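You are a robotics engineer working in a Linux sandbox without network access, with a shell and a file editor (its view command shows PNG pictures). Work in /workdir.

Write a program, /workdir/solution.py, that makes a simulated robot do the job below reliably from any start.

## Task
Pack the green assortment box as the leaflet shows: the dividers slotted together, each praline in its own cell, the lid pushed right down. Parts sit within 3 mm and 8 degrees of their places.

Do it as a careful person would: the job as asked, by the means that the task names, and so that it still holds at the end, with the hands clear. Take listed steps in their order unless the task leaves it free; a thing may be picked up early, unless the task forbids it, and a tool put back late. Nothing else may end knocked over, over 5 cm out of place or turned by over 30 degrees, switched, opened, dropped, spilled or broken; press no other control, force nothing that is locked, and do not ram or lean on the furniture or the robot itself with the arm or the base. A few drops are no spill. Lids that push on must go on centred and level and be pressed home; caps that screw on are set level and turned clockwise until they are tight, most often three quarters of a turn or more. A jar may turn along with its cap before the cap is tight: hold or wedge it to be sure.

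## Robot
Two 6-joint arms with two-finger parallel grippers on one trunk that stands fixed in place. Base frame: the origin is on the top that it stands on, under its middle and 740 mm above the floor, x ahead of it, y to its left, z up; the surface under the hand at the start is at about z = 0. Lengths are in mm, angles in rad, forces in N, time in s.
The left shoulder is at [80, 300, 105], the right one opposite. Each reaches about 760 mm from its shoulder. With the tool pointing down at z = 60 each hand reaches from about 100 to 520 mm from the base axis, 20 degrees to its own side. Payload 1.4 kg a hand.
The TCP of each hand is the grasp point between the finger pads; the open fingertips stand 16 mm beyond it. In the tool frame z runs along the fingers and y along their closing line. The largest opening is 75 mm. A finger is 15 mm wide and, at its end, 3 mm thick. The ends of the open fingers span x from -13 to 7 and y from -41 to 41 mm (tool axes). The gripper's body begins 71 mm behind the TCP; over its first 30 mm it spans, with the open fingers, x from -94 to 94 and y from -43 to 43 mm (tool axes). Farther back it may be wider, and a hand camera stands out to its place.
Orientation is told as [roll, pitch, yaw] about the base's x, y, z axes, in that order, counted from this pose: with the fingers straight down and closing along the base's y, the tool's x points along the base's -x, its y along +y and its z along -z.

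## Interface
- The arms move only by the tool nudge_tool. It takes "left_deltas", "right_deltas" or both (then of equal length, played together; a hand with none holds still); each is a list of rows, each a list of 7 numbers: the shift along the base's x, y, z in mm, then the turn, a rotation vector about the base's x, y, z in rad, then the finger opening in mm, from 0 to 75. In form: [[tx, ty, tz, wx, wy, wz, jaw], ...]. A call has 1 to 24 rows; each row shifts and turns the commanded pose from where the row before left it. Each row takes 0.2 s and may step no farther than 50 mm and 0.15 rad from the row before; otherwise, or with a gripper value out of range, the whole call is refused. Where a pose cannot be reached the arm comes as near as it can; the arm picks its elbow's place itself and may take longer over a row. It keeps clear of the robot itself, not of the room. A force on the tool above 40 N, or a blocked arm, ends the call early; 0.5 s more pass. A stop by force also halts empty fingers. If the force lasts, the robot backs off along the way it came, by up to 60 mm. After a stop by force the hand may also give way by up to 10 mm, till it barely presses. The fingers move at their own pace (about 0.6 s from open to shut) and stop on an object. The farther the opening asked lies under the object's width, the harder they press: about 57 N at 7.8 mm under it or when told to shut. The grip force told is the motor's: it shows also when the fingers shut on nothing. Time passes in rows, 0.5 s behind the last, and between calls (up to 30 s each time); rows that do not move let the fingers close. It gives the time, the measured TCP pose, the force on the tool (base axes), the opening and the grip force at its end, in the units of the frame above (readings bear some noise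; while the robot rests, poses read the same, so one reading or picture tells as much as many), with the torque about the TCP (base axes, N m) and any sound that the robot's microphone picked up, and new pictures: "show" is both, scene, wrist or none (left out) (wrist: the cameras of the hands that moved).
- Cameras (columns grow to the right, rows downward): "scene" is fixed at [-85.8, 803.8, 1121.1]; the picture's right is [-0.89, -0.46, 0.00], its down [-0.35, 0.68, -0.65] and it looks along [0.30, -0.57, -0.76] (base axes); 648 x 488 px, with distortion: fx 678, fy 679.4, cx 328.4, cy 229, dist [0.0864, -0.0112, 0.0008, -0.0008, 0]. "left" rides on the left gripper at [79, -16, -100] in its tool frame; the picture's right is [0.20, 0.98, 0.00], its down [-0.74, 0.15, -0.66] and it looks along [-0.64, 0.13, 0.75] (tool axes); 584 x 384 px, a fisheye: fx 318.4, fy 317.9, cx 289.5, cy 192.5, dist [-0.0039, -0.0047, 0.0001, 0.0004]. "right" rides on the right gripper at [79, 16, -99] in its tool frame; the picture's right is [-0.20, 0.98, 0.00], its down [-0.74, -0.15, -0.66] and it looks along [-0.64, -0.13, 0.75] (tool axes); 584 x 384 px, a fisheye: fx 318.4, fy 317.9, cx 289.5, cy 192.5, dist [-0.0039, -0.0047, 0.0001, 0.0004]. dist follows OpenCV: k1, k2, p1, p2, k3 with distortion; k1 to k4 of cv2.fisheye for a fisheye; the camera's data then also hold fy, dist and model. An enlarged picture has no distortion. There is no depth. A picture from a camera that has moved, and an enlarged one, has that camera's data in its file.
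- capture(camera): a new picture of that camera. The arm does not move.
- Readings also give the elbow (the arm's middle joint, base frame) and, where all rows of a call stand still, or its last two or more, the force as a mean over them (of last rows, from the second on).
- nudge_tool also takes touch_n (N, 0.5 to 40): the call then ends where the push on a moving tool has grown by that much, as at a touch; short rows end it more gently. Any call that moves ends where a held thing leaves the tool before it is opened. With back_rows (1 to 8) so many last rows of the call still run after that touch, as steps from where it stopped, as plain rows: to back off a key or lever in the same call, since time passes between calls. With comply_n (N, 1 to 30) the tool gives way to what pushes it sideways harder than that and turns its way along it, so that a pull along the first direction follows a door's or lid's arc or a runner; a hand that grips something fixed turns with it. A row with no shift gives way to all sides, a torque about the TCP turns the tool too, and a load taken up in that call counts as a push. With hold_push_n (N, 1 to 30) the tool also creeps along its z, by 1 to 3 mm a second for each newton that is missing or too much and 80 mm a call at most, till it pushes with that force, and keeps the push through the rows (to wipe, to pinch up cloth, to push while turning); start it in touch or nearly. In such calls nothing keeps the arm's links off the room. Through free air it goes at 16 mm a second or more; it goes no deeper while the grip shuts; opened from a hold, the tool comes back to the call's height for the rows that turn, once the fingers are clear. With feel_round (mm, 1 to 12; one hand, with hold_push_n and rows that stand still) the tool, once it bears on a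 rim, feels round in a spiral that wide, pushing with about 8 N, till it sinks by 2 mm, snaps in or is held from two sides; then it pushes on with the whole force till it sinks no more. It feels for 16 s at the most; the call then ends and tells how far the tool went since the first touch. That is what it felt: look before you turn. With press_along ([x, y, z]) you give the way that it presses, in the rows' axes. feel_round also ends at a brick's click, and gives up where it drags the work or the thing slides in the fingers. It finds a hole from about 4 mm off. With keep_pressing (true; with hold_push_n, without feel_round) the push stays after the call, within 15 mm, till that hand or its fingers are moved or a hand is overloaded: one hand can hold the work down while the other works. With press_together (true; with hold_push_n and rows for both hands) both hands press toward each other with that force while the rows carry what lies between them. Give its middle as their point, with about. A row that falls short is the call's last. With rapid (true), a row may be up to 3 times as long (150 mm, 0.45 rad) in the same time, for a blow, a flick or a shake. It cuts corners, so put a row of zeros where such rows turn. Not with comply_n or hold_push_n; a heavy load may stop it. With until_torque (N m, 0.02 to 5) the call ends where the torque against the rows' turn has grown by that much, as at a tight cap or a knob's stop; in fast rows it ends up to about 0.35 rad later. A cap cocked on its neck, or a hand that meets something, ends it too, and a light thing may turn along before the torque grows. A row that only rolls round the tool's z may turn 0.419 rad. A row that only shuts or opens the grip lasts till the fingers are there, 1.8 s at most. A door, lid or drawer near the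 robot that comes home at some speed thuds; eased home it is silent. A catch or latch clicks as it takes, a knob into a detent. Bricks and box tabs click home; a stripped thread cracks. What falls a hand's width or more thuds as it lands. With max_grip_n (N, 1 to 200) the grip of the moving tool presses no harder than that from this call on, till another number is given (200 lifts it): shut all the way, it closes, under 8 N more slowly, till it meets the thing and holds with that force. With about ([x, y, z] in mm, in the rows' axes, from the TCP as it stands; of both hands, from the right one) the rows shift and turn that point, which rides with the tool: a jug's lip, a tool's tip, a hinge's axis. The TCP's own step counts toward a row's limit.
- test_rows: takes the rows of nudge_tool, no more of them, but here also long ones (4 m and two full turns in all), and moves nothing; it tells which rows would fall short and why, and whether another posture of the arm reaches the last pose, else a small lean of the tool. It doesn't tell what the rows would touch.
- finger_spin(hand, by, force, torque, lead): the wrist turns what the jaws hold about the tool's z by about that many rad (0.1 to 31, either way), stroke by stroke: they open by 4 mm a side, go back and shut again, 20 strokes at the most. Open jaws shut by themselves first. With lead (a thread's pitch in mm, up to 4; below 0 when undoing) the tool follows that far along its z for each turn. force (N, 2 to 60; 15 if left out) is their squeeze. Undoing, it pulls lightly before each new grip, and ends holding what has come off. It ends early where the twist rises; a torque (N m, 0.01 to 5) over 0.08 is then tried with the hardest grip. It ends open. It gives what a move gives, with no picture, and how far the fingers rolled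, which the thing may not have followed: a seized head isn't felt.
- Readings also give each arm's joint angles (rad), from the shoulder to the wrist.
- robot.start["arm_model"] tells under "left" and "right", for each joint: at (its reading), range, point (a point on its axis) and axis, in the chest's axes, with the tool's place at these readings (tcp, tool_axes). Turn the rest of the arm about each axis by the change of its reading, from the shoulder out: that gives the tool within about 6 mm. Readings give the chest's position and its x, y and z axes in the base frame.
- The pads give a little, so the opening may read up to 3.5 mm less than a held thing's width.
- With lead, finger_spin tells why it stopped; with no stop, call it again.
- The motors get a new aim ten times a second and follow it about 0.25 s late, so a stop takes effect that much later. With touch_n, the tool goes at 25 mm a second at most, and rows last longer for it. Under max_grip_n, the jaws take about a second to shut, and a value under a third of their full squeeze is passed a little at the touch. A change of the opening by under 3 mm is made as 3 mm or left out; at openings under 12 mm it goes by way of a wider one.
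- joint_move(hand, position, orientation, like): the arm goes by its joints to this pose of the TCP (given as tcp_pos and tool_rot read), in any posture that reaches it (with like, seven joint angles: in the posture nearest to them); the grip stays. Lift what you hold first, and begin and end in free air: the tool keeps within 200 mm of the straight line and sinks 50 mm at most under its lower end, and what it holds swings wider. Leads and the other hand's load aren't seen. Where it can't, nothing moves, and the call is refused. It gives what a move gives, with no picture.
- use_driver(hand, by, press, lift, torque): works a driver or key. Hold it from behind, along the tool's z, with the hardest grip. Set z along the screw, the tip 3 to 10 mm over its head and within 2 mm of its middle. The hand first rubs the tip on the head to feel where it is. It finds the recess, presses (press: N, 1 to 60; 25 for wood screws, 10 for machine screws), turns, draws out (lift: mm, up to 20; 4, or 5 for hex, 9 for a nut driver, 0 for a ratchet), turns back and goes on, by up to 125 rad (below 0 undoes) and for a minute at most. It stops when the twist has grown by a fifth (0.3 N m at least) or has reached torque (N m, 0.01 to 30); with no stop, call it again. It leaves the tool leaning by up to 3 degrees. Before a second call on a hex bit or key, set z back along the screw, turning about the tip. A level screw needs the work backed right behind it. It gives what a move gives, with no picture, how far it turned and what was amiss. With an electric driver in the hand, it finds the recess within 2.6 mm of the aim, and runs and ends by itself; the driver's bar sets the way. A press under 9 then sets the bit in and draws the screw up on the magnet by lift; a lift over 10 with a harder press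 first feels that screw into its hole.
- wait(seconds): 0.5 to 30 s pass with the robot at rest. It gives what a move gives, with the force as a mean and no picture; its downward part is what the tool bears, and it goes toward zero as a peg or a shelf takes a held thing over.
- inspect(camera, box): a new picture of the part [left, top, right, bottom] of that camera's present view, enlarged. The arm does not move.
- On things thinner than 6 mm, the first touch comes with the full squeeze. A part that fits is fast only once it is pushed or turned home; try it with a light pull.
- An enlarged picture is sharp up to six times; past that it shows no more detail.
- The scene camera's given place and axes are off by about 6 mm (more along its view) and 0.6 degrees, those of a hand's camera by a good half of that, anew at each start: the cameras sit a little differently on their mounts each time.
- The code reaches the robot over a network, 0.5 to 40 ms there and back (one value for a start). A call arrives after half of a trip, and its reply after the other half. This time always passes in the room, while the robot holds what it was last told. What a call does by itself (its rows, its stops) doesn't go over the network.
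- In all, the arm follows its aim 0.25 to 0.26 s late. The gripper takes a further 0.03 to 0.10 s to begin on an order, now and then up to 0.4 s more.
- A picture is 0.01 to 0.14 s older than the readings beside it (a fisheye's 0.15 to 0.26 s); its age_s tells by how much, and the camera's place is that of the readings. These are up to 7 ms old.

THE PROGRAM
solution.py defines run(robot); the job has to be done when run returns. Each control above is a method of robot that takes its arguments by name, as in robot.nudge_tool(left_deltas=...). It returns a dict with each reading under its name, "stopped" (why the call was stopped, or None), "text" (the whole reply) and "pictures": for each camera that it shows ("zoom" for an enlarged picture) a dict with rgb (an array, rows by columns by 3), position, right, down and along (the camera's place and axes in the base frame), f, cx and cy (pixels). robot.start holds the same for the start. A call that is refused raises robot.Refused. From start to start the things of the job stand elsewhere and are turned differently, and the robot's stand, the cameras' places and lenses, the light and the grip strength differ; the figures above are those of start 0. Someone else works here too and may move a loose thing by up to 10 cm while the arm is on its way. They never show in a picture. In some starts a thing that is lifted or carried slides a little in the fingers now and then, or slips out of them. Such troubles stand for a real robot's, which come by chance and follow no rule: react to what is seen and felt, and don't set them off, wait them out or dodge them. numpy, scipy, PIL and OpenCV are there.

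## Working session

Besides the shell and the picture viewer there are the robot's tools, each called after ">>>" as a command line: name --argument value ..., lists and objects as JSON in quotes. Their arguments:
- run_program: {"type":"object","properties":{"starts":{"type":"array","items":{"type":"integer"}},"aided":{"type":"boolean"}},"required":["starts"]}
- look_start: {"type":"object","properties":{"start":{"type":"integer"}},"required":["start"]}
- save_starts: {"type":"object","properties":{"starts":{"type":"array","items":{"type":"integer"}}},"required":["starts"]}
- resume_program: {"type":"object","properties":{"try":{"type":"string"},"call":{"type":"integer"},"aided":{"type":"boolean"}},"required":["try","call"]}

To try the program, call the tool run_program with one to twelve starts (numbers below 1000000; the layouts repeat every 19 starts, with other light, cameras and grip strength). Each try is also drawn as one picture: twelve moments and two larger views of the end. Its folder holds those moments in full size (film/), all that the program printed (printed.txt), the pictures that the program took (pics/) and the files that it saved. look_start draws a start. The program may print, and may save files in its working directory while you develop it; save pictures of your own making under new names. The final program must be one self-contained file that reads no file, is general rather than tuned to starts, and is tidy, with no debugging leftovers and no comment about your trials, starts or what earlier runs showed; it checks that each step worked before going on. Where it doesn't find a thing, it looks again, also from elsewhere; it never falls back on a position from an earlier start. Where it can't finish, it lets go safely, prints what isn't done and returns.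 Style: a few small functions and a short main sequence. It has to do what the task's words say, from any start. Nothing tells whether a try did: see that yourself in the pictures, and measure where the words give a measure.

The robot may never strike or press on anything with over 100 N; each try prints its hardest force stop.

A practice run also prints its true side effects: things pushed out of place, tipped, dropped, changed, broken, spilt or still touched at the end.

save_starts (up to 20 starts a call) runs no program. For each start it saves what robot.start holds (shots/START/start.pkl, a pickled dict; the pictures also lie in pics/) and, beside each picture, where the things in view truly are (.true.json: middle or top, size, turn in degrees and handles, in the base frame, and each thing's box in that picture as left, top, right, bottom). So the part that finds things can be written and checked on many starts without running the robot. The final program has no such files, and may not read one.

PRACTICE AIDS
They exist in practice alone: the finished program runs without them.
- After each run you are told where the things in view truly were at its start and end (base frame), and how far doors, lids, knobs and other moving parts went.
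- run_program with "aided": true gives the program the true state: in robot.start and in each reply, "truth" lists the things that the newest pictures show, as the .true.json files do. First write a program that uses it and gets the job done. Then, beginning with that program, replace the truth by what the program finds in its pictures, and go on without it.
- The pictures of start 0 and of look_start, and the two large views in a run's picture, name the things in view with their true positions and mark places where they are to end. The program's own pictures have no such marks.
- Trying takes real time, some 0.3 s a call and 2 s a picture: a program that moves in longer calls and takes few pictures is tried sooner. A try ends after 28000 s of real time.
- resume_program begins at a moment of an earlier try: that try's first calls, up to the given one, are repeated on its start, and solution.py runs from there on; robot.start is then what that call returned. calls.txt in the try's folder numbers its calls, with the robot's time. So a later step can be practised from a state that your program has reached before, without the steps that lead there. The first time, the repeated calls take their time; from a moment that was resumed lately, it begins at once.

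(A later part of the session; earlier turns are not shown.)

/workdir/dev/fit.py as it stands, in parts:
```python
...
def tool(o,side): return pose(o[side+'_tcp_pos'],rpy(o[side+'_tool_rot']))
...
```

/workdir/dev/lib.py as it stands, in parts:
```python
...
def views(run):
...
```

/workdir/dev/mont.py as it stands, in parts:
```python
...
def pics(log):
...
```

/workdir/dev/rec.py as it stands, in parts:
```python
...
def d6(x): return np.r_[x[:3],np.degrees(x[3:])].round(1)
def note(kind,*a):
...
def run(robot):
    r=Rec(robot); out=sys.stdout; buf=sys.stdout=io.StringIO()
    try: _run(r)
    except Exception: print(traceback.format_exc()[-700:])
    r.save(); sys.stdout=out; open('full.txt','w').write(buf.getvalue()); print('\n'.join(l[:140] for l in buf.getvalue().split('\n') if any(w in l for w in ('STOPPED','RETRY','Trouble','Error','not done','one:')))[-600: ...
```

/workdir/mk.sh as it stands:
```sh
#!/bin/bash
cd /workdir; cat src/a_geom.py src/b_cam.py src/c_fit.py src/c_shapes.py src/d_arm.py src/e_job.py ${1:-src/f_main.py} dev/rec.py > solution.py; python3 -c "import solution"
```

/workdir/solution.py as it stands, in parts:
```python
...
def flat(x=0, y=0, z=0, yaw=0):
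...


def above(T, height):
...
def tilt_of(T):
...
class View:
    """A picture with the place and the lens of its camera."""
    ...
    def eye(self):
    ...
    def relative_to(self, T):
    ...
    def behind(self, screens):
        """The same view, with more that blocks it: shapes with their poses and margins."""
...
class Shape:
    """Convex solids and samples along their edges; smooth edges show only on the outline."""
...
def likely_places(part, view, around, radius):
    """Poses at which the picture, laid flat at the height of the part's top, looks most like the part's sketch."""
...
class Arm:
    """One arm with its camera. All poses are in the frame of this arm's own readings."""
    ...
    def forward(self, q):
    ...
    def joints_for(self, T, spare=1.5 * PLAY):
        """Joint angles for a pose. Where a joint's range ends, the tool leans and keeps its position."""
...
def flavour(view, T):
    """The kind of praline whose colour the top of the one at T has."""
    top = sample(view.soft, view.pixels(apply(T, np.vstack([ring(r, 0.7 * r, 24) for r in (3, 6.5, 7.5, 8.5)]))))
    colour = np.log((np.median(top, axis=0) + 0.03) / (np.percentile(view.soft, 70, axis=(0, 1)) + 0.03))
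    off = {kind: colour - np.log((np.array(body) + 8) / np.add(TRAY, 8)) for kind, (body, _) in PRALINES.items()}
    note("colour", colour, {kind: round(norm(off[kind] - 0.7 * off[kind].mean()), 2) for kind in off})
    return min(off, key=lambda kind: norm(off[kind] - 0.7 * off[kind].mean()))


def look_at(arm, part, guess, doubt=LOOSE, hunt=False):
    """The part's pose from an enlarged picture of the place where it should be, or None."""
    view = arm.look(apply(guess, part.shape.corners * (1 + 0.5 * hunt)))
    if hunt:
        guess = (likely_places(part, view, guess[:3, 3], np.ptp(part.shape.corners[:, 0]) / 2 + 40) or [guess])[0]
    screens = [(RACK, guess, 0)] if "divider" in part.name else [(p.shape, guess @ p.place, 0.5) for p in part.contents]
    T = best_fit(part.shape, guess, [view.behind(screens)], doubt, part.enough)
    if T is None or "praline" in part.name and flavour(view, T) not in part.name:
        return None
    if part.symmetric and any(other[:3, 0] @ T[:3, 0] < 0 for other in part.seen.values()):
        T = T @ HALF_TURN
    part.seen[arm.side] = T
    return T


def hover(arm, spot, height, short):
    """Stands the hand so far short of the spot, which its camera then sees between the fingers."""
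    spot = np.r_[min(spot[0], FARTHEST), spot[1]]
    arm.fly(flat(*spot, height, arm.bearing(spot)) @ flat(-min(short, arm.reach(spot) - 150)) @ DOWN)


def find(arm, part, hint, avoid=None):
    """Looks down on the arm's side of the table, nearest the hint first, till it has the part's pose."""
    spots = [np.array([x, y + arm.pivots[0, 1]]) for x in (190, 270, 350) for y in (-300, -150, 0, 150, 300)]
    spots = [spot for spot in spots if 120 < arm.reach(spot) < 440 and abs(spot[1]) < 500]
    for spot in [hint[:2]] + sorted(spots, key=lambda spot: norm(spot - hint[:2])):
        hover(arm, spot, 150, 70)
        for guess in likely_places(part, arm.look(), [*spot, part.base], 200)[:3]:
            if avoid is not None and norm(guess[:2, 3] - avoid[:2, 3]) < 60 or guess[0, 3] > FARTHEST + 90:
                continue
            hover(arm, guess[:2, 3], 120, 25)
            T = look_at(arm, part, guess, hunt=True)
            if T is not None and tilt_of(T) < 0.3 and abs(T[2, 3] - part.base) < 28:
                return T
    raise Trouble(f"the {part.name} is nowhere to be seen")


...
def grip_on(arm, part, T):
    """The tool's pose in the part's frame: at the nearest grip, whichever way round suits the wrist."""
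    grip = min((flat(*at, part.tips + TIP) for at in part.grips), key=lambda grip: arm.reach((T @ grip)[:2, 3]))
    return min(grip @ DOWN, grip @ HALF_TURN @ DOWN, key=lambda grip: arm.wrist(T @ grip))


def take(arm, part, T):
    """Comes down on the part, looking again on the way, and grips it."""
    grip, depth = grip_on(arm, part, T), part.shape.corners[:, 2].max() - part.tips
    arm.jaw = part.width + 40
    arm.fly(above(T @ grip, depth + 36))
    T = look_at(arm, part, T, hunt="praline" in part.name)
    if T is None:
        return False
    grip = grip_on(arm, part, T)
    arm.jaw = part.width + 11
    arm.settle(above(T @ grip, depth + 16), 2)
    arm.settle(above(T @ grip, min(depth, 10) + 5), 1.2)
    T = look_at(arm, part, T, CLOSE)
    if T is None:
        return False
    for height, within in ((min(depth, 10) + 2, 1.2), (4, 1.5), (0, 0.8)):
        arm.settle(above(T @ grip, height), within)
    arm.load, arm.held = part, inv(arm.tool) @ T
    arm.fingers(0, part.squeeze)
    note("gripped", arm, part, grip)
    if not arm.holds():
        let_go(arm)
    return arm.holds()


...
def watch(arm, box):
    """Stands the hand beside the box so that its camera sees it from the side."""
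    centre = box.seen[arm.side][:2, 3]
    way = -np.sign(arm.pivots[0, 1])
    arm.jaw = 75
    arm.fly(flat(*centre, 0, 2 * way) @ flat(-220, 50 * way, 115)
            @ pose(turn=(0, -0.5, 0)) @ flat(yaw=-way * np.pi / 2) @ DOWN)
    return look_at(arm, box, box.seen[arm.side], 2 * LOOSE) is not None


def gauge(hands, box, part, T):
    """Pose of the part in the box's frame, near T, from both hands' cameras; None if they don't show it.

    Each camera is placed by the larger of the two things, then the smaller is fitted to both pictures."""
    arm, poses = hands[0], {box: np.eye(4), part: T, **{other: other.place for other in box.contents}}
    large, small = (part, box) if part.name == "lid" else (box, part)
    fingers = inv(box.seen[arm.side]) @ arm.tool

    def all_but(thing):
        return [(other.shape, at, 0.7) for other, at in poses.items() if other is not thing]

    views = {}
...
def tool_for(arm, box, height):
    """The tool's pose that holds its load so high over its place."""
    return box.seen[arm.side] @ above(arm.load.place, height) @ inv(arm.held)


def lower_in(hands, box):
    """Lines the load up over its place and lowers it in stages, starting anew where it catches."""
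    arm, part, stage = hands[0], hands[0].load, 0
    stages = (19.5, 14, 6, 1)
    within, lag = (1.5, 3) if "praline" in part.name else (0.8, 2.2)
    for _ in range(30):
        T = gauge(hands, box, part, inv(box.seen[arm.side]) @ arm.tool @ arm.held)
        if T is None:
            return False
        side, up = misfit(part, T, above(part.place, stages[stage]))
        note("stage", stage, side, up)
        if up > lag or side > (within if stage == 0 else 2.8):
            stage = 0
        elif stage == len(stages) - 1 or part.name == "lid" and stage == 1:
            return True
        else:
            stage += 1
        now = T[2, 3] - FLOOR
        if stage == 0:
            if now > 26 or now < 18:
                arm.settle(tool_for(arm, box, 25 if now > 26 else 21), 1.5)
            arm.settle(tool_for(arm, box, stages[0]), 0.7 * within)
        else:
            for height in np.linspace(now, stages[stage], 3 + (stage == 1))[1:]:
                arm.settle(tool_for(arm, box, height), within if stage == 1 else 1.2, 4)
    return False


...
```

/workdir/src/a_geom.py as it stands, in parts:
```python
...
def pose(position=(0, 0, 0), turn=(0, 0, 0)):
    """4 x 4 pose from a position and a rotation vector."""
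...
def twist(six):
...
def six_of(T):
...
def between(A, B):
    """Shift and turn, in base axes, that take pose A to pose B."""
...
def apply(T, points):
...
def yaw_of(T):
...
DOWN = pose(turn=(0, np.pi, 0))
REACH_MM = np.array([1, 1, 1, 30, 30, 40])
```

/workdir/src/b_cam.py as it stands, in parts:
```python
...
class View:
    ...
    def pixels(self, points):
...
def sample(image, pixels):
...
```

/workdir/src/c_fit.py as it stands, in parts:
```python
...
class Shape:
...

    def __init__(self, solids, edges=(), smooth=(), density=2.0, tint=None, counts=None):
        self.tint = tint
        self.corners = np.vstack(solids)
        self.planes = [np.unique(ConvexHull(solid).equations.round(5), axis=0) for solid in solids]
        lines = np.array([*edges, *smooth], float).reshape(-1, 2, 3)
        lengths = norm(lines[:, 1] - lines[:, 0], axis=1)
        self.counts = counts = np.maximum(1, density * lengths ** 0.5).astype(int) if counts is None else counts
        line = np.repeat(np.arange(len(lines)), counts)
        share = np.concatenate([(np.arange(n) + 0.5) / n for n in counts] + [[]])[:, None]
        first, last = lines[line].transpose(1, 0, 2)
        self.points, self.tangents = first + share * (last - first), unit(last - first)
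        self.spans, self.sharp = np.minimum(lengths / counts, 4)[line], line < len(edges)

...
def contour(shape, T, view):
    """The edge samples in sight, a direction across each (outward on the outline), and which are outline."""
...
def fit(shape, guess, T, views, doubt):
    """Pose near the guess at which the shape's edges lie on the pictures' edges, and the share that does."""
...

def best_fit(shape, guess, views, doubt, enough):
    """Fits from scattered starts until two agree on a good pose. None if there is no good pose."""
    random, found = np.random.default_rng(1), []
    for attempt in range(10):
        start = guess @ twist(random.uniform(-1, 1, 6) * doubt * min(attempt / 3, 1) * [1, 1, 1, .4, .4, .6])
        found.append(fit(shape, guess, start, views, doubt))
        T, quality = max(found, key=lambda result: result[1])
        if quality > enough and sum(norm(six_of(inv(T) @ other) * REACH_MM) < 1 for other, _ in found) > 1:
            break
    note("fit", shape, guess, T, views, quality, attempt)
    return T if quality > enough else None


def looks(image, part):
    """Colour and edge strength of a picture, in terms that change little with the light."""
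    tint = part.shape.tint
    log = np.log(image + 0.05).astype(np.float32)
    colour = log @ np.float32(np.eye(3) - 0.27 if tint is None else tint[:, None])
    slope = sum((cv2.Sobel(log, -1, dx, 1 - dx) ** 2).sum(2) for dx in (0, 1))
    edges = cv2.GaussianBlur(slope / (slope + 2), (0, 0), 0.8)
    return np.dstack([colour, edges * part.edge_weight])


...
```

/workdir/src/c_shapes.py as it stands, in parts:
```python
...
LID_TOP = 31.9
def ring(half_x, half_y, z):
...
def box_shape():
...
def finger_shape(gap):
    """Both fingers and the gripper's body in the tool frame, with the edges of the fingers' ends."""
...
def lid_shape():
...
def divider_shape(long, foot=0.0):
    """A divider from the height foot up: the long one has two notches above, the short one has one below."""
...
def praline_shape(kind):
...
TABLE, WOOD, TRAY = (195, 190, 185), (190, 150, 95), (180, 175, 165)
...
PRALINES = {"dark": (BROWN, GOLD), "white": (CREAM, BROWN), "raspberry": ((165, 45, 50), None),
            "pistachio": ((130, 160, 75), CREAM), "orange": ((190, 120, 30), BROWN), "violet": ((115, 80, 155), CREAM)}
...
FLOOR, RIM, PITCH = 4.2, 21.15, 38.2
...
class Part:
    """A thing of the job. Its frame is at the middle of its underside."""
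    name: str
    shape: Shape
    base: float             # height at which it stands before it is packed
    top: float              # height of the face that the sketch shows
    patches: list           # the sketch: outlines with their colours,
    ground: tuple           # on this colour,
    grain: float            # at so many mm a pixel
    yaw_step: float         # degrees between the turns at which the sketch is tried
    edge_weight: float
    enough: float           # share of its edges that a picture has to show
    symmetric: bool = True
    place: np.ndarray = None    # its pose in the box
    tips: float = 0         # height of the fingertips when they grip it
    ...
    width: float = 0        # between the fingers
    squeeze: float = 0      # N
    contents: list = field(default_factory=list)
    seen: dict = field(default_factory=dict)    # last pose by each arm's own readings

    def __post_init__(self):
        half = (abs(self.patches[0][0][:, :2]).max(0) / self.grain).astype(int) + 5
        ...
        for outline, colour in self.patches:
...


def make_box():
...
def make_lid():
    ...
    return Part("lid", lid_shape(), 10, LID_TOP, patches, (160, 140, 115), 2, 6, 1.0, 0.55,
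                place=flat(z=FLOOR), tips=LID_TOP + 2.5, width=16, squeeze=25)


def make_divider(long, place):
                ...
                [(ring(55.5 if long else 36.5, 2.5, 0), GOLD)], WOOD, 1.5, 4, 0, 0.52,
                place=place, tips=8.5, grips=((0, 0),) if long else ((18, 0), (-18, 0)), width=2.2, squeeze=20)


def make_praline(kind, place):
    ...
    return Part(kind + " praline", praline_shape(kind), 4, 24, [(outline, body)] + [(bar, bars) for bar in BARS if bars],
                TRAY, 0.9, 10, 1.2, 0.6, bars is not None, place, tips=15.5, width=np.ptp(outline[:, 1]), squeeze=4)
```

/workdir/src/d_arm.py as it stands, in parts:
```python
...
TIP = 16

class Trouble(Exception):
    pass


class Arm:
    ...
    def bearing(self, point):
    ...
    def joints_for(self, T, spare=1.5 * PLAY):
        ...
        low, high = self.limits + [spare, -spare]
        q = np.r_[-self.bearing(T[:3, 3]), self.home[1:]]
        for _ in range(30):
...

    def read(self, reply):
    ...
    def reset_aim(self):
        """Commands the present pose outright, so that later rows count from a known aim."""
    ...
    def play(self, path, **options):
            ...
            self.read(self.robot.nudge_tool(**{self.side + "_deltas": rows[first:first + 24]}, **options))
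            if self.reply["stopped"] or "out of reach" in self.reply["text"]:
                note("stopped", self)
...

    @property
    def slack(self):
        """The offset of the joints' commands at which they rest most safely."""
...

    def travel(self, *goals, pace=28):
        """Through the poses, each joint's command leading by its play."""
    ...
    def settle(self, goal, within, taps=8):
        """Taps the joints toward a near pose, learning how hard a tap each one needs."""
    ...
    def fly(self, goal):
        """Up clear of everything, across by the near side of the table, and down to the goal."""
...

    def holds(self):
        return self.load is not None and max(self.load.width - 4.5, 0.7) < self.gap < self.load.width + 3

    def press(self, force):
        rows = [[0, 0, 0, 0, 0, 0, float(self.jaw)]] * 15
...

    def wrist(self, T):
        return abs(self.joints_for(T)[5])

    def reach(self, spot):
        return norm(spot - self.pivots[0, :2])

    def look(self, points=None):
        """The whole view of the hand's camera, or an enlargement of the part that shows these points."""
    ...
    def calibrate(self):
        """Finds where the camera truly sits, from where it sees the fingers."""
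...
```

```bash
cd /workdir && cat > dev/slides.py <<'E'
import pickle,numpy as np,sys,re,glob
for run in sys.argv[1:]:
    L=pickle.load(open(f'/workdir/runs/{run}/log.pkl','rb')); txt=open(f'/workdir/runs/{run}/full.txt').read()
    for m in re.finditer(r'\[(\d+)\] gripped (.*?) gap',txt):
        i,name=int(m[1]),m[2]; s='right' if 'praline' in name else 'left'
        if name=='box': continue
        out=[]; last=None
        for j in range(i,len(L)):
            n,k,o=L[j]
            if n!='nudge_tool' or s+'_deltas' not in k: continue
            if k[s+'_deltas'][-1][6]>0 or o[s+'_finger_gap']<0.7: break
            p=np.array(o[s+'_tcp_pos']); c=[t for t in o.get('truth',[]) if name in t['name']]
            if not c: continue
            t=min(c,key=lambda t:np.linalg.norm(t['centre']-p)); d=p[2]-t['centre'][2]
            if last is None or abs(d-last)>1.6: out.append(f"{j-i}:{d:.0f}/{t['tilt']}°"); last=d
        print(run[4:],name[:9],' '.join(out[:12]))
E
python3 dev/slides.py 019_start0 019_start1 019_start3 017_start3 017_start5
```

```text
start0 long divi 0:13/5° 3:16/2°
start0 short div 0:15/1° 3:17/0°
start0 short div 0:15/1° 3:17/1°
start0 raspberry 0:18/0° 3:26/3° 27:48/0°
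start1 long divi 0:11/2° 3:17/1°
start1 short div 0:10/1° 3:17/2° 4:21/2°
start1 short div 0:10/1° 3:16/1° 4:22/3° 27:20/0°
start1 raspberry 0:21/0° 3:24/3°
start1 white pra 0:21/0° 3:15/56° 4:1/86° 10:2/87° 15:-0/87° 17:2/87° 34:-0/87° 35:2/87° 53:0/87° 54:2/87° 72:-1/87° 73:2/87°
start1 dark pral 0:19/1° 3:23/0°
start1 pistachio 0:17/0° 2:56/0°
start1 pistachio 0:18/0° 3:20/2° 8:21/1°
start1 orange pr 0:19/0° 3:16/48° 4:2/85° 5:0/86° 7:-3/87° 8:1/87° 27:-3/87° 28:0/87° 47:-5/87° 48:0/87° 67:-5/87° 68:0/87°
start3 long divi 0:12/0° 3:16/1°
start3 short div 0:16/1° 3:19/1°
start3 short div 0:12/0° 3:17/1°
start3 raspberry 0:22/0° 3:24/2° 16:26/2°
start3 white pra 0:20/0°
start3 dark pral 0:19/0°
start3 pistachio 0:16/0° 5:18/2°
start3 orange pr 0:17/0° 3:20/2°
start3 violet pr 0:19/0°
start3 violet pr 0:14/1° 3:15/2°
start3 lid 0:23/0° 3:26/1° 7:30/4°
start3 long divi 0:13/1° 3:17/1°
start3 short div 0:11/0° 3:15/1°
start3 short div 0:13/1° 3:16/1°
start3 raspberry 0:20/0° 9:21/0°
start3 white pra 0:21/0°
start3 dark pral 0:18/0° 33:20/2°
start3 pistachio 0:16/0° 15:18/1°
start3 orange pr 0:17/0° 6:20/1°
start3 violet pr 0:20/0° 9:22/1°
start5 long divi 0:15/0°
start5 short div 0:14/0° 3:12/1° 4:14/1°
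start5 short div 0:14/0° 3:12/1° 4:14/2°
start5 raspberry 0:22/0° 3:24/2°
```

```bash
cd /workdir && cp -r src src_019 && python3 - <<'E'
p='src/c_fit.py'; s=open(p).read()
old=s[s.index('def best_fit('):s.index('def looks(')]
new='''def sighted(shape, T, view, radius):
    """The pose, shifted across the line of sight to where the picture best shows the shape's outline."""
    seen, across, outline = contour(shape, T, view)
    if not radius or outline.sum() < 8:
        return T
    points, across = apply(T, shape.points[seen[outline]]), across[outline] @ T[:3, :3].T
    span = np.arange(-radius, radius, 1.5)
    plane = np.linalg.svd([T[:3, 3] - view.eye])[2][1:]
    shifts = np.stack(np.meshgrid(span, span), -1).reshape(-1, 2) @ plane
    inner, outer = (sample(view.soft, view.pixels(points + d * across + shifts[:, None])) for d in (-1.2, 1.2))
    contrast = norm(inner - outer, axis=2)
    return pose(shifts[(contrast / (contrast + 0.2)).mean(1).argmax()]) @ T


def best_fit(shape, guess, views, doubt, enough, radius=0):
    """Fits from scattered starts until two agree on a good pose. None if there is no good pose."""
    random, found = np.random.default_rng(1), []
    guesses = guess, sighted(shape, guess, views[0], radius)
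    for attempt in range(10):
        scatter = random.uniform(-1, 1, 6) * doubt * min(attempt / 3, 1) * [1, 1, 1, .4, .4, .6]
        found.append(fit(shape, guesses[attempt % 2], guesses[attempt % 2] @ twist(scatter), views, doubt))
        T, quality = max(found, key=lambda result: result[1])
        if quality > enough and sum(norm(six_of(inv(T) @ other) * REACH_MM) < 1 for other, _ in found) > 1:
            break
    note("fit", shape, guess, T, views, quality, attempt)
    return T if quality > enough else None


'''
s=s.replace(old,new)
s=s.replace("tint=None, counts=None):","tint=None):").replace("self.counts = counts = np.maximum(1, density * lengths ** 0.5).astype(int) if counts is None else counts","counts = np.maximum(1, density * lengths ** 0.5).astype(int)")
open(p,'w').write(s)

p='src/d_arm.py'; s=open(p).read()
s=s.replace('''class Trouble(Exception):
    pass
''','''class Setback(Exception):
    """A step failed and can be tried again."""


class Trouble(Exception):
    """The job can't go on."""
''')
s=s.replace("q = np.r_[-self.bearing(T[:3, 3]), self.home[1:]]","q = np.r_[-self.bearing(T[:3, 3]), self.home[1:5], np.clip(self.wrist(T), low[5], high[5])]")
old=s[s.index('    def wrist(self'):s.index('    def reach(self')]
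s=s.replace(old,'''    def wrist(self, T):
        """About the angle of the last joint at this pose."""
        return (self.bearing(T[:3, 3]) - yaw_of(T @ DOWN) + np.pi) % (2 * np.pi) - np.pi

''')
old=s[s.index('            if self.reply["stopped"] or'):s.index('    @property\n    def slack')]
s=s.replace(old,'''            halted = self.reply["stopped"] or "out of reach" in self.reply["text"]
            if halted:
                note("stopped", self)
                self.reset_aim()
            if self.load and not max(self.load.width - 7, 0.7) < self.gap < self.load.width + 3:
                self.load = None
                raise Setback("the fingers hold nothing")
            if halted:
                return False
        return True

''')
old=s[s.index('    def holds(self'):s.index('    def press(')]
s=s.replace(old,'')
open(p,'w').write(s)
E
python3 - <<'E'
import pickle,numpy as np,sys
sys.path.insert(0,'/workdir')
L=pickle.load(open('/workdir/runs/019_start3/log.pkl','rb'))
for i in (0,52,104,285,290-1,749):
    o=L[i][2]
    for s,y in (('left',300),('right',-300)):
        p=o[s+'_tcp_pos']; print(i,s,round(np.arctan2(p[1]-y,p[0]-60)-o[s+'_tool_rot'][2],2),o[s+'_joint angles'][-1],end=' | ')
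    print()
E
```

```text
0 left -0.03 0.016 | 0 right 0.03 0.016 | 
52 left 1.02 -0.894 | 52 right -0.15 -0.403 | Traceback (most recent call last):
  File "<stdin>", line 7, in <module>
KeyError: 'left_tcp_pos'
```

```bash
cd /workdir && ./mk.sh && python3 - <<'E'
import pickle,numpy as np,sys
sys.path.insert(0,'/workdir')
import solution as S
from solution import *
L=pickle.load(open('/workdir/runs/019_start3/log.pkl','rb'))
class R: start=L[0][2]
for side in ('left','right'):
    a=Arm(R,side); print(a.home,a.limits,a.pivots[0])
    for d in (0.5,-1.5):
        q=a.home.copy(); q[5]=d; q[0]=0.4; T=a.forward(q)[0]; print(d,a.wrist(T))
for z in (45,60):
    print(z,[(r,round(np.degrees(tilt_of(a.forward(a.joints_for(flat(60+r,-300,z)@DOWN))[0])),1)) for r in (380,400,420,440,460,480,500)])
E
```

```text
[0.01 0.43 1.33 1.37 1.55 0.02] [[-2.58 -1.53  0.04 -1.53  0.04 -2.05]
 [ 3.01  2.05  3.05  1.53  3.1   2.05]] [ 60.1 300.1  64. ]
0.5 -0.5720664919781351
-1.5 1.6047672089678962
[0.01 0.45 1.29 1.41 1.55 0.01] [[-2.58 -1.53  0.04 -1.53  0.04 -2.05]
 [ 3.01  2.05  3.05  1.53  3.1   2.05]] [  60.1 -299.9   64. ]
0.5 0.5705335512608114
-1.5 -1.6059423048901333
45 [(380, np.float64(0.0)), (400, np.float64(0.0)), (420, np.float64(0.0)), (440, np.float64(0.0)), (460, np.float64(1.9)), (480, np.float64(5.6)), (500, np.float64(9.7))]
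60 [(380, np.float64(0.0)), (400, np.float64(0.0)), (420, np.float64(0.0)), (440, np.float64(0.1)), (460, np.float64(3.5)), (480, np.float64(7.1)), (500, np.float64(11.1))]
```

```bash
cd /workdir && python3 - <<'E'
p='src/d_arm.py'; s=open(p).read()
s=s.replace("q = np.r_[-self.bearing(T[:3, 3]), self.home[1:5], np.clip(self.wrist(T), low[5], high[5])]",
"q = np.r_[self.bearing(T[:3, 3]) * self.axes[0, 2], self.home[1:5], self.wrist(T) * self.axes[5, 2]]\n        q = np.clip(q, low, high)")
s=s.replace('''        """About the angle of the last joint at this pose."""
        return (self.bearing(T[:3, 3]) - yaw_of(T @ DOWN) + np.pi) % (2 * np.pi) - np.pi''','''        """How far the tool at this pose is turned against the arm."""
        return (yaw_of(T @ DOWN) - self.bearing(T[:3, 3]) + np.pi) % (2 * np.pi) - np.pi''')
open(p,'w').write(s)

p='src/c_shapes.py'; s=open(p).read()
s=s.replace('''    squeeze: float = 0      # N
''','''    squeeze: float = 0      # N
    stages: tuple = ()      # heights over its place at which it is looked at, with the misfit allowed there
    astray: float = 2.8     # the misfit at which it has missed its place
    clear: float = 0        # height over the box's floor that the fingertips keep
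''')
s=s.replace("place=flat(z=FLOOR), tips=LID_TOP + 2.5, width=16, squeeze=25)","place=flat(z=FLOOR), tips=LID_TOP + 2.5, width=16, squeeze=25, stages=((19.5, 0.8), (14, 2.8)))")
s=s.replace("width=2.2, squeeze=20)","width=2.2, squeeze=20,\n                stages=((19.5, 0.8), (14, 2.8), (6, 2.8), (1, 2.8)))")
s=s.replace("tips=15.5, width=np.ptp(outline[:, 1]), squeeze=4)","tips=13, width=np.ptp(outline[:, 1]), squeeze=4,\n                stages=((20, 3), (0.5, 1.2)), astray=9, clear=18.3)")
open(p,'w').write(s)
E
cat > src/e_job.py <<'E'


# ---------------------------------------------------------------- finding things

LOOSE = np.array([7, 7, 7, .06, .06, .08])
CLOSE = np.array([3, 3, 3, .025, .025, .03])
PINCHED = np.array([4, 3, 4, .025, .09, .03])
HALF_TURN = flat(yaw=np.pi)
RACK = Shape([np.vstack([ring(90, 40, -5), ring(90, 40, 3.5)])])
FARTHEST = 380      # the hand keeps this side of the leaflet while it searches


def flavour(view, T):
    """The kind of praline whose colour the top of the one at T has."""
    top = sample(view.soft, view.pixels(apply(T, np.vstack([ring(r, 0.7 * r, 24) for r in (3, 6.5, 7.5, 8.5)]))))
    colour = np.log((np.median(top, axis=0) + 0.03) / (np.percentile(view.soft, 70, axis=(0, 1)) + 0.03))
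    off = {kind: colour - np.log((np.array(body) + 8) / np.add(TRAY, 8)) for kind, (body, _) in PRALINES.items()}
    note("colour", colour, {kind: round(norm(off[kind] - 0.7 * off[kind].mean()), 2) for kind in off})
    return min(off, key=lambda kind: norm(off[kind] - 0.7 * off[kind].mean()))


def look_at(arm, part, guess, doubt=LOOSE, hunt=False):
    """The part's pose from an enlarged picture of the place where it should be, or None."""
    view = arm.look(apply(guess, part.shape.corners * (1 + 0.5 * hunt)))
    if hunt:
        guess = (likely_places(part, view, guess[:3, 3], np.ptp(part.shape.corners[:, 0]) / 2 + 40) or [guess])[0]
    screens = [(RACK, guess, 0)] if "divider" in part.name else [(p.shape, guess @ p.place, 0.5) for p in part.contents]
    T = best_fit(part.shape, guess, [view.behind(screens)], doubt, part.enough, 40 * (part.name in ("box", "lid")))
    if T is None or "praline" in part.name and flavour(view, T) not in part.name:
        return None
    if part.symmetric and any(other[:3, 0] @ T[:3, 0] < 0 for other in part.seen.values()):
        T = T @ HALF_TURN
    part.seen[arm.side] = T
    return T


def hover(arm, spot, height, short):
    """Stands the hand so far short of the spot, which its camera then sees between the fingers."""
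    spot = np.r_[min(spot[0], FARTHEST), spot[1]]
    arm.jaw = 75
    arm.fly(flat(*spot, height, arm.bearing(spot)) @ flat(-min(short, arm.reach(spot) - 150)) @ DOWN)


def find(arm, part, hint, avoid=None):
    """Looks down on the arm's side of the table, nearest the hint first, till it has the part's pose."""
    spots = [np.array([x, y + arm.pivots[0, 1]]) for x in (190, 270, 350) for y in (-300, -150, 0, 150, 300)]
    spots = [spot for spot in spots if 120 < arm.reach(spot) < 440 and abs(spot[1]) < 500]
    for spot in [hint] + sorted(spots, key=lambda spot: norm(spot - hint)):
        hover(arm, spot, 150, 70)
        for guess in likely_places(part, arm.look(), [*spot, part.base], 200)[:3]:
            if avoid is not None and norm(guess[:2, 3] - avoid[:2, 3]) < 60 or guess[0, 3] > FARTHEST + 90:
                continue
            hover(arm, guess[:2, 3], 120, 25)
            T = look_at(arm, part, guess, hunt=True)
            if T is not None and tilt_of(T) < 0.35 and abs(T[2, 3] - part.base) < 32:
                return T
    raise Trouble(f"the {part.name} is nowhere to be seen")


# ---------------------------------------------------------------- picking up

def grip_on(arm, part, T):
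    """The tool's pose in the part's frame: at the nearest grip, whichever way round suits the wrist."""
    grip = min((flat(*at, part.tips + TIP) for at in part.grips), key=lambda grip: arm.reach((T @ grip)[:2, 3]))
    return min(grip @ DOWN, grip @ HALF_TURN @ DOWN, key=lambda grip: abs(arm.wrist(T @ grip)))


def take(arm, part, T, see=look_at):
    """Comes down on the part, looking again on the way, and grips it."""
    def again(*how):
        found = see(arm, part, T, *how)
        if found is None:
            raise Setback(f"the {part.name} is no longer there")
        return found

    depth = part.shape.corners[:, 2].max() - part.tips
    arm.jaw = part.width + 40
    arm.fly(above(T @ grip_on(arm, part, T), depth + 36))
    T = again(LOOSE, "praline" in part.name)
    grip = grip_on(arm, part, T)
    arm.jaw = part.width + (8 if part.tips == part.clear else 11)
    arm.settle(above(T @ grip, depth + 16), 2)
    arm.settle(above(T @ grip, min(depth, 10) + 5), 1.2)
    T = again(CLOSE)
    for height, within in ((min(depth, 10) + 2, 1.2), (4, 1.5), (0, 0.8)):
        arm.settle(above(T @ grip, height), within)
    arm.load, arm.held = part, inv(arm.tool) @ T
    arm.fingers(0, part.squeeze)
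    note("gripped", arm, part, grip)


def lift(arm, height):
    arm.travel(above(arm.tool, 8), pace=4)
    arm.travel(above(arm.tool, height - 8), pace=15)


def let_go(arm):
    arm.load = None
    arm.fingers(min(arm.gap + 10, 75))
    lift(arm, 30)


def park(arm):
    arm.fly(flat(270, arm.pivots[0, 1] * 0.9, 135) @ DOWN)


# ---------------------------------------------------------------- the box

def draw_near(arm, box):
    """Pinches a wall of the box, beside an empty cell, and draws it to where both arms reach it."""
    take(arm, box, box.seen[arm.side])
    centre = (arm.tool @ arm.held)[:2, 3]
    goal = flat(*(np.clip(centre, [205, -45], [205, 45]) - centre)) @ arm.tool
    arm.travel(above(arm.tool, 4), above(goal, 4), pace=12)
    arm.settle(goal, 1.5)
    box.seen[arm.side] = arm.tool @ arm.held
    let_go(arm)


def locate_box(hands, box):
    """Finds the box with a free hand, and draws it nearer if one of the arms can't work at it."""
    free = [arm for arm in hands if arm.load is None]
    box.grips = [(x, y) for x in (0, -PITCH, PITCH) for y in (38.6, -38.6) if x == 0 or box.contents
                 if all(norm(part.place[:2, 3] - (x, y)) > 25 for part in box.contents)]
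    for arm in hands:
        park(arm)
    for tries_left in (2, 1, 0):
        B = find(free[0], box, box.seen.get(free[0].side, flat(260))[:2, 3])
        box.seen = {arm.side: B for arm in hands}
        park(free[0])
        if max(arm.reach(B[:2, 3]) for arm in hands) < 392 or not (box.grips and tries_left):
            return
        arm = min(free, key=lambda arm: arm.reach(B[:2, 3]))
        draw_near(arm, box)
        box.seen[free[0].side] = box.seen[arm.side]
        park(arm)


def watch(arm, box, turn):
    """Stands the hand beside the box so that its camera sees it from the side."""
    centre, way = box.seen[arm.side][:2, 3], -np.sign(arm.pivots[0, 1])
    arm.jaw = 75
    arm.fly(flat(*centre, 0, (2 - 0.15 * (turn % 3)) * way) @ flat(-220, 50 * way, 115 + 12 * (turn % 3))
            @ pose(turn=(0, -0.5, 0)) @ flat(yaw=-way * np.pi / 2) @ DOWN)
    if look_at(arm, box, box.seen[arm.side], 1.5 * LOOSE) is None:
        raise Setback("the watching hand does not see the box")


def gauge(hands, box, part, T):
    """Pose of the part in the box's frame, near T, from both hands' cameras; None if they don't show it.

    Each camera is placed by the larger of the two things, then the smaller is fitted to both pictures."""
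    arm, poses = hands[0], {box: np.eye(4), **{other: other.place for other in box.contents}, part: T}
    large, small = (part, box) if part.name == "lid" else (box, part)
    fingers = inv(box.seen[arm.side]) @ arm.tool

    def all_but(thing):
        return [(other.shape, at, 0.7) for other, at in poses.items() if other is not thing]

    views = {}
    for hand in hands:
        B = box.seen[hand.side]
        view = hand.look(apply(B, np.vstack([box.shape.corners, apply(T, part.shape.corners)]))).relative_to(B)
        view.screens += [(finger_shape(arm.gap), fingers, 2)] * (hand is not arm)
        found = best_fit(large.shape, poses[large], [view.behind(all_but(large))], LOOSE, large.enough, 30)
        if found is None:
            note("inbox", arm, part, None)
            return None
        shift = poses[large] @ inv(found)
        views[hand] = view.relative_to(inv(shift))
        if hand is arm:
            fingers = shift @ fingers
        if small is box or hand is arm and arm.load:
            poses[small] = shift @ (T if small is part else np.eye(4))
    found = best_fit(small.shape, poses[small], [view.behind(all_but(small)) for view in views.values()],
                     PINCHED if arm.load is small else LOOSE * [.7, .7, .7, 1, 1, 2], 0.45)
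    if found is None:
        note("inbox", arm, part, None)
        return None
    poses[small] = found
    for hand, view in views.items():
        box.seen[hand.side] = hand.lens.pose @ inv(view.pose) @ poses[box]
    T = inv(poses[box]) @ poses[part]
    if arm.load:
        arm.held = inv(arm.tool) @ box.seen[arm.side] @ T
    note("inbox", arm, part, T)
    return T


def misfit(part, T, goal):
    """How far the part's underside is beside the goal and above it, at the worst corner."""
    corners = part.shape.corners[part.shape.corners[:, 2] < 1]
    off = apply(T, corners) - apply(goal, corners)
    return norm(off[:, :2], axis=1).max(), off[:, 2].max()


def carried(arm, box):
    """The pose of the hand's load in the box's frame."""
    return inv(box.seen[arm.side]) @ arm.tool @ arm.held


def tool_for(arm, box, height):
    """The tool's pose that holds its load so high over its place."""
    return box.seen[arm.side] @ above(arm.load.place, height) @ inv(arm.held)


def carry_over(arm, box):
    """Brings the load over its place, whichever way round suits the wrist."""
    part = arm.load
    lift(arm, 40)
    if abs(arm.wrist(tool_for(arm, box, 0))) > np.pi / 2:
        if part.symmetric:
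            part.place = part.place @ HALF_TURN
        elif not any("praline" in other.name for other in box.contents if other is not part):
            box.seen = {side: B @ HALF_TURN for side, B in box.seen.items()}
    arm.fly(tool_for(arm, box, 42))


def lower_in(hands, box, stage):
    """Lines the load up over its place and lowers it in stages, starting anew where it catches."""
    arm, part = hands[0], hands[0].load

    def level():
        return max(part.stages[stage][0], part.clear - inv(arm.held)[2] @ [0, 0, TIP, 1])

    for _ in range(20):
        T = gauge(hands, box, part, carried(arm, box))
        if T is None:
            raise Setback(f"the cameras don't show the {part.name} over the box")
        now, (side, up) = T[2, 3] - FLOOR, misfit(part, T, above(part.place, level()))
        note("stage", stage, side, up)
        if up > (4 if part.clear else 2.2) or side > part.astray:
            stage = 0
        elif side < part.stages[stage][1]:
            if stage == len(part.stages) - 1:
                return
            stage += 1
        within = np.clip(0.7 * part.stages[stage][1], 0.55, 0.8 if stage < 2 else 1.2)
        if stage == 0 and not 18 < now < 26:
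            arm.settle(tool_for(arm, box, 25 if now > 26 else 21), 1.5)
        elif stage > 0:
            for height in np.linspace(now, level(), 2 + int(abs(now - level()) / (6 if part.clear else 2.6)))[1:-1]:
                arm.settle(tool_for(arm, box, height), 1.5 if part.clear else within, 4)
        arm.settle(tool_for(arm, box, level()), within, 4 if stage else 8)
    raise Setback(f"the {part.name} does not go in")


def put_in(hands, box, force):
    """Takes the load to its place, seats it and lets go."""
    arm, part = hands[0], hands[0].load
    side, up = misfit(part, carried(arm, box), part.place)
    inside = side < part.astray and up < 14
    if not inside:
        carry_over(arm, box)
    lower_in(hands, box, inside * (len(part.stages) - 1))
    if part.name == "lid":
        for height in np.arange(carried(arm, box)[2, 3] - FLOOR - 3, 1, -3):
            arm.settle(tool_for(arm, box, height), 1.2, 3)
        arm.press(force)
    elif "divider" in part.name:
        arm.travel(tool_for(arm, box, -3), pace=3)
    let_go(arm)


def look_in(hands, box, part):
    """The pose in which the part lies at its place in the box, or None."""
    arm = hands[0]
    for aside in (0, 12):
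        T = box.seen[arm.side] @ part.place
        arm.jaw = 75
        arm.fly(above(T @ grip_on(arm, part, T), 45 + aside) @ flat(-aside, aside))
        T = gauge(hands, box, part, part.place)
        if T is not None:
            return T
    return None


def sits(part, T, within):
    """Whether the part is down in its place, within so many mm and the like turn."""
    off = six_of(inv(part.place) @ T)
    return norm(off[:2]) < within and np.degrees(norm(off[3:])) < within * 8 / 3 and off[2] < within * 0.6
E
cat > src/f_main.py <<'E'


# ---------------------------------------------------------------- the job

def fetch(hands, box, part, T, hint):
    """Takes hold of the part: where it lies askew in the box, or else where the search finds it."""
    arm = hands[0]

    def see(arm, part, T, *_):
        T = gauge(hands, box, part, inv(box.seen[arm.side]) @ T)
        return T if T is None else box.seen[arm.side] @ T

    B = box.seen[arm.side]
    where = find(arm, part, hint, B if "divider" in part.name else None) if T is None else B @ T
    if norm(where[:2, 3] - B[:2, 3]) < 75:
        part.tips = max(part.tips, part.clear)
    take(arm, part, where, look_at if T is None else see)


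def pack(hands, box, part, hint, ready):
    """Fetches the part and puts it in, till the pictures show it in its place."""
    arm, puts = hands[0], 0
    for attempt in range(10):
        try:
            if not ready:
                locate_box(hands, box)
                watch(hands[1], box, attempt)
                ready = True
            if arm.load is None:
                T = look_in(hands, box, part) if part in box.contents else None
                if T is not None and sits(part, T, min(1.8 + 0.35 * puts, 3)):
                    return
                box.contents = [other for other in box.contents if other is not part]
                fetch(hands, box, part, T, hint)
            put_in(hands, box, 28 + 2 * min(puts, 1))
            box.contents.append(part)
            puts += 1
        except Setback as setback:
            note("RETRY", setback, arm.tool[:3, 3])
            over_box = arm.side not in box.seen or norm(arm.tool[:2, 3] - box.seen[arm.side][:2, 3]) < 75
            if ready and arm.load is None:
                hint = arm.tool[:2, 3]
                box.contents += [part] * over_box
            for hand in hands:
                lift(hand, 30) if hand.load else let_go(hand)
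            ready = ready and not over_box
    raise Trouble(f"the {part.name} does not get into its place")


def steps(left, right):
    """The leaflet's order: which hand packs what, with the other one watching."""
    dividers = [make_divider(True, flat(z=FLOOR))] + [make_divider(False, flat(x, 0, FLOOR, np.pi / 2))
                                                      for x in (-PITCH / 2, PITCH / 2)]
    pralines = [make_praline(kind, flat(column * PITCH, row * PITCH / 2, FLOOR)) for kind, column, row in (
        ("raspberry", 1, 1), ("white", 0, 1), ("dark", -1, 1), ("pistachio", -1, -1), ("orange", 0, -1), ("violet", 1, -1))]
    return [((left, right), dividers), ((right, left), pralines + pralines[:-1]), ((left, right), [make_lid()])]


def run(robot):
    left, right, box = Arm(robot, "left"), Arm(robot, "right"), make_box()
    try:
        left.calibrate()
        right.calibrate()
        for hands, parts in steps(left, right):
            hint = np.array([280, 0.85 * hands[0].pivots[0, 1]])
            for count, part in enumerate(parts):
                note("STEP", part.name)
                pack(hands, box, part, hint, ready=count > 0)
        print("Done: the box is packed.")
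    except Trouble as trouble:
        print(f"Stopped, since {trouble}. Not done:")
    park(left)
    park(right)
E
sed -i "s/('STOPPED','RETRY','Trouble','Error','not done','one:')/('RETRY','Trouble','Error','one:')/" dev/rec.py
./mk.sh && cat > dev/t15.py <<'E'
import pickle,sys,time; sys.path.insert(0,'/workdir'); sys.path.insert(0,'/workdir/dev')
import solution as S
from solution import *
from mont import pics
S.note=lambda *a: print('  q',round(a[5],2),'tries',a[6]+1,S.d6(six_of(inv(a[2])@a[3]))) if a[0]=='fit' else None
shapes={len(s.points):s for s in [box_shape(),lid_shape(),divider_shape(True),divider_shape(False),finger_shape(75)]+[praline_shape(k) for k in PRALINES]}
for run,idx in (('019_start4',12),('019_start4',30),('019_start3',73),('019_start3',163),('019_start3',169),('019_start3',78)):
    L=pickle.load(open(f'runs/{run}/log.pkl','rb')); P=pics(L[1:]); _,F=pickle.load(open(f'runs/{run}/fits.pkl','rb'))
    n,guess,T,q,vs=[f for f in F if f[4][0][0]==idx][0]
    v=View(P[idx][2]); v.pose=vs[0][1]; v.screens=[(shapes[k],t,m) for k,t,m in vs[0][2] if k in shapes]
    t=time.time(); print(run,idx,'was',round(q,2)); best_fit(shapes[n],guess,[v],LOOSE,0.55,40); print('  t',round(time.time()-t,1))
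E
python3 dev/t15.py
```

```text
019_start4 12 was 0.36
  q 0.81 tries 4 [  4.1 -26.7  20.2  -3.7  -1.7  -0.2]
  t 0.3
019_start4 30 was 0.22
  q 0.79 tries 4 [  3.  -25.9  18.5  -3.3  -1.6  -0.4]
  t 0.3
019_start3 73 was 0.4
  q 0.65 tries 8 [ -4.1 -16.1   2.7   0.5   0.4   0.5]
  t 0.4
019_start3 163 was 0.5
  q 0.77 tries 4 [ 9.1 12.7  2.6 -0.8 -1.2 -0.4]
  t 0.3
019_start3 169 was 0.35
  q 0.72 tries 4 [ 8.8 17.1  1.6 -0.2 -0.8 -0.7]
  t 0.2
019_start3 78 was 0.72
  q 0.75 tries 4 [-36.2  -5.6   0.7   0.   -0.2   0.2]
  t 0.2
```

```bash
cd /workdir && python3 - <<'E'
p='src/c_fit.py'; s=open(p).read()
s=s.replace("T, quality = max(found, key=lambda result: result[1])","T, quality = max(found, key=lambda result: result[1] - norm(between(guess, result[0])[:3]) / 300)")
open(p,'w').write(s)
p='src/e_job.py'; s=open(p).read()
s=s.replace("LOOSE, large.enough, 30)","LOOSE, large.enough, 16)")
open(p,'w').write(s)
E
./mk.sh; python3 dev/t15.py | grep q
```

```text
  q 0.81 tries 4 [  4.1 -26.7  20.2  -3.7  -1.7  -0.2]
  q 0.79 tries 4 [  3.  -25.9  18.5  -3.3  -1.6  -0.4]
  q 0.65 tries 8 [ -4.1 -16.1   2.7   0.5   0.4   0.5]
  q 0.77 tries 4 [ 9.1 12.7  2.6 -0.8 -1.2 -0.4]
  q 0.72 tries 4 [ 8.8 17.1  1.6 -0.2 -0.8 -0.7]
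  q 0.7 tries 3 [ 1.6 -5.5  0.7  0.1  0.1  0.1]
```

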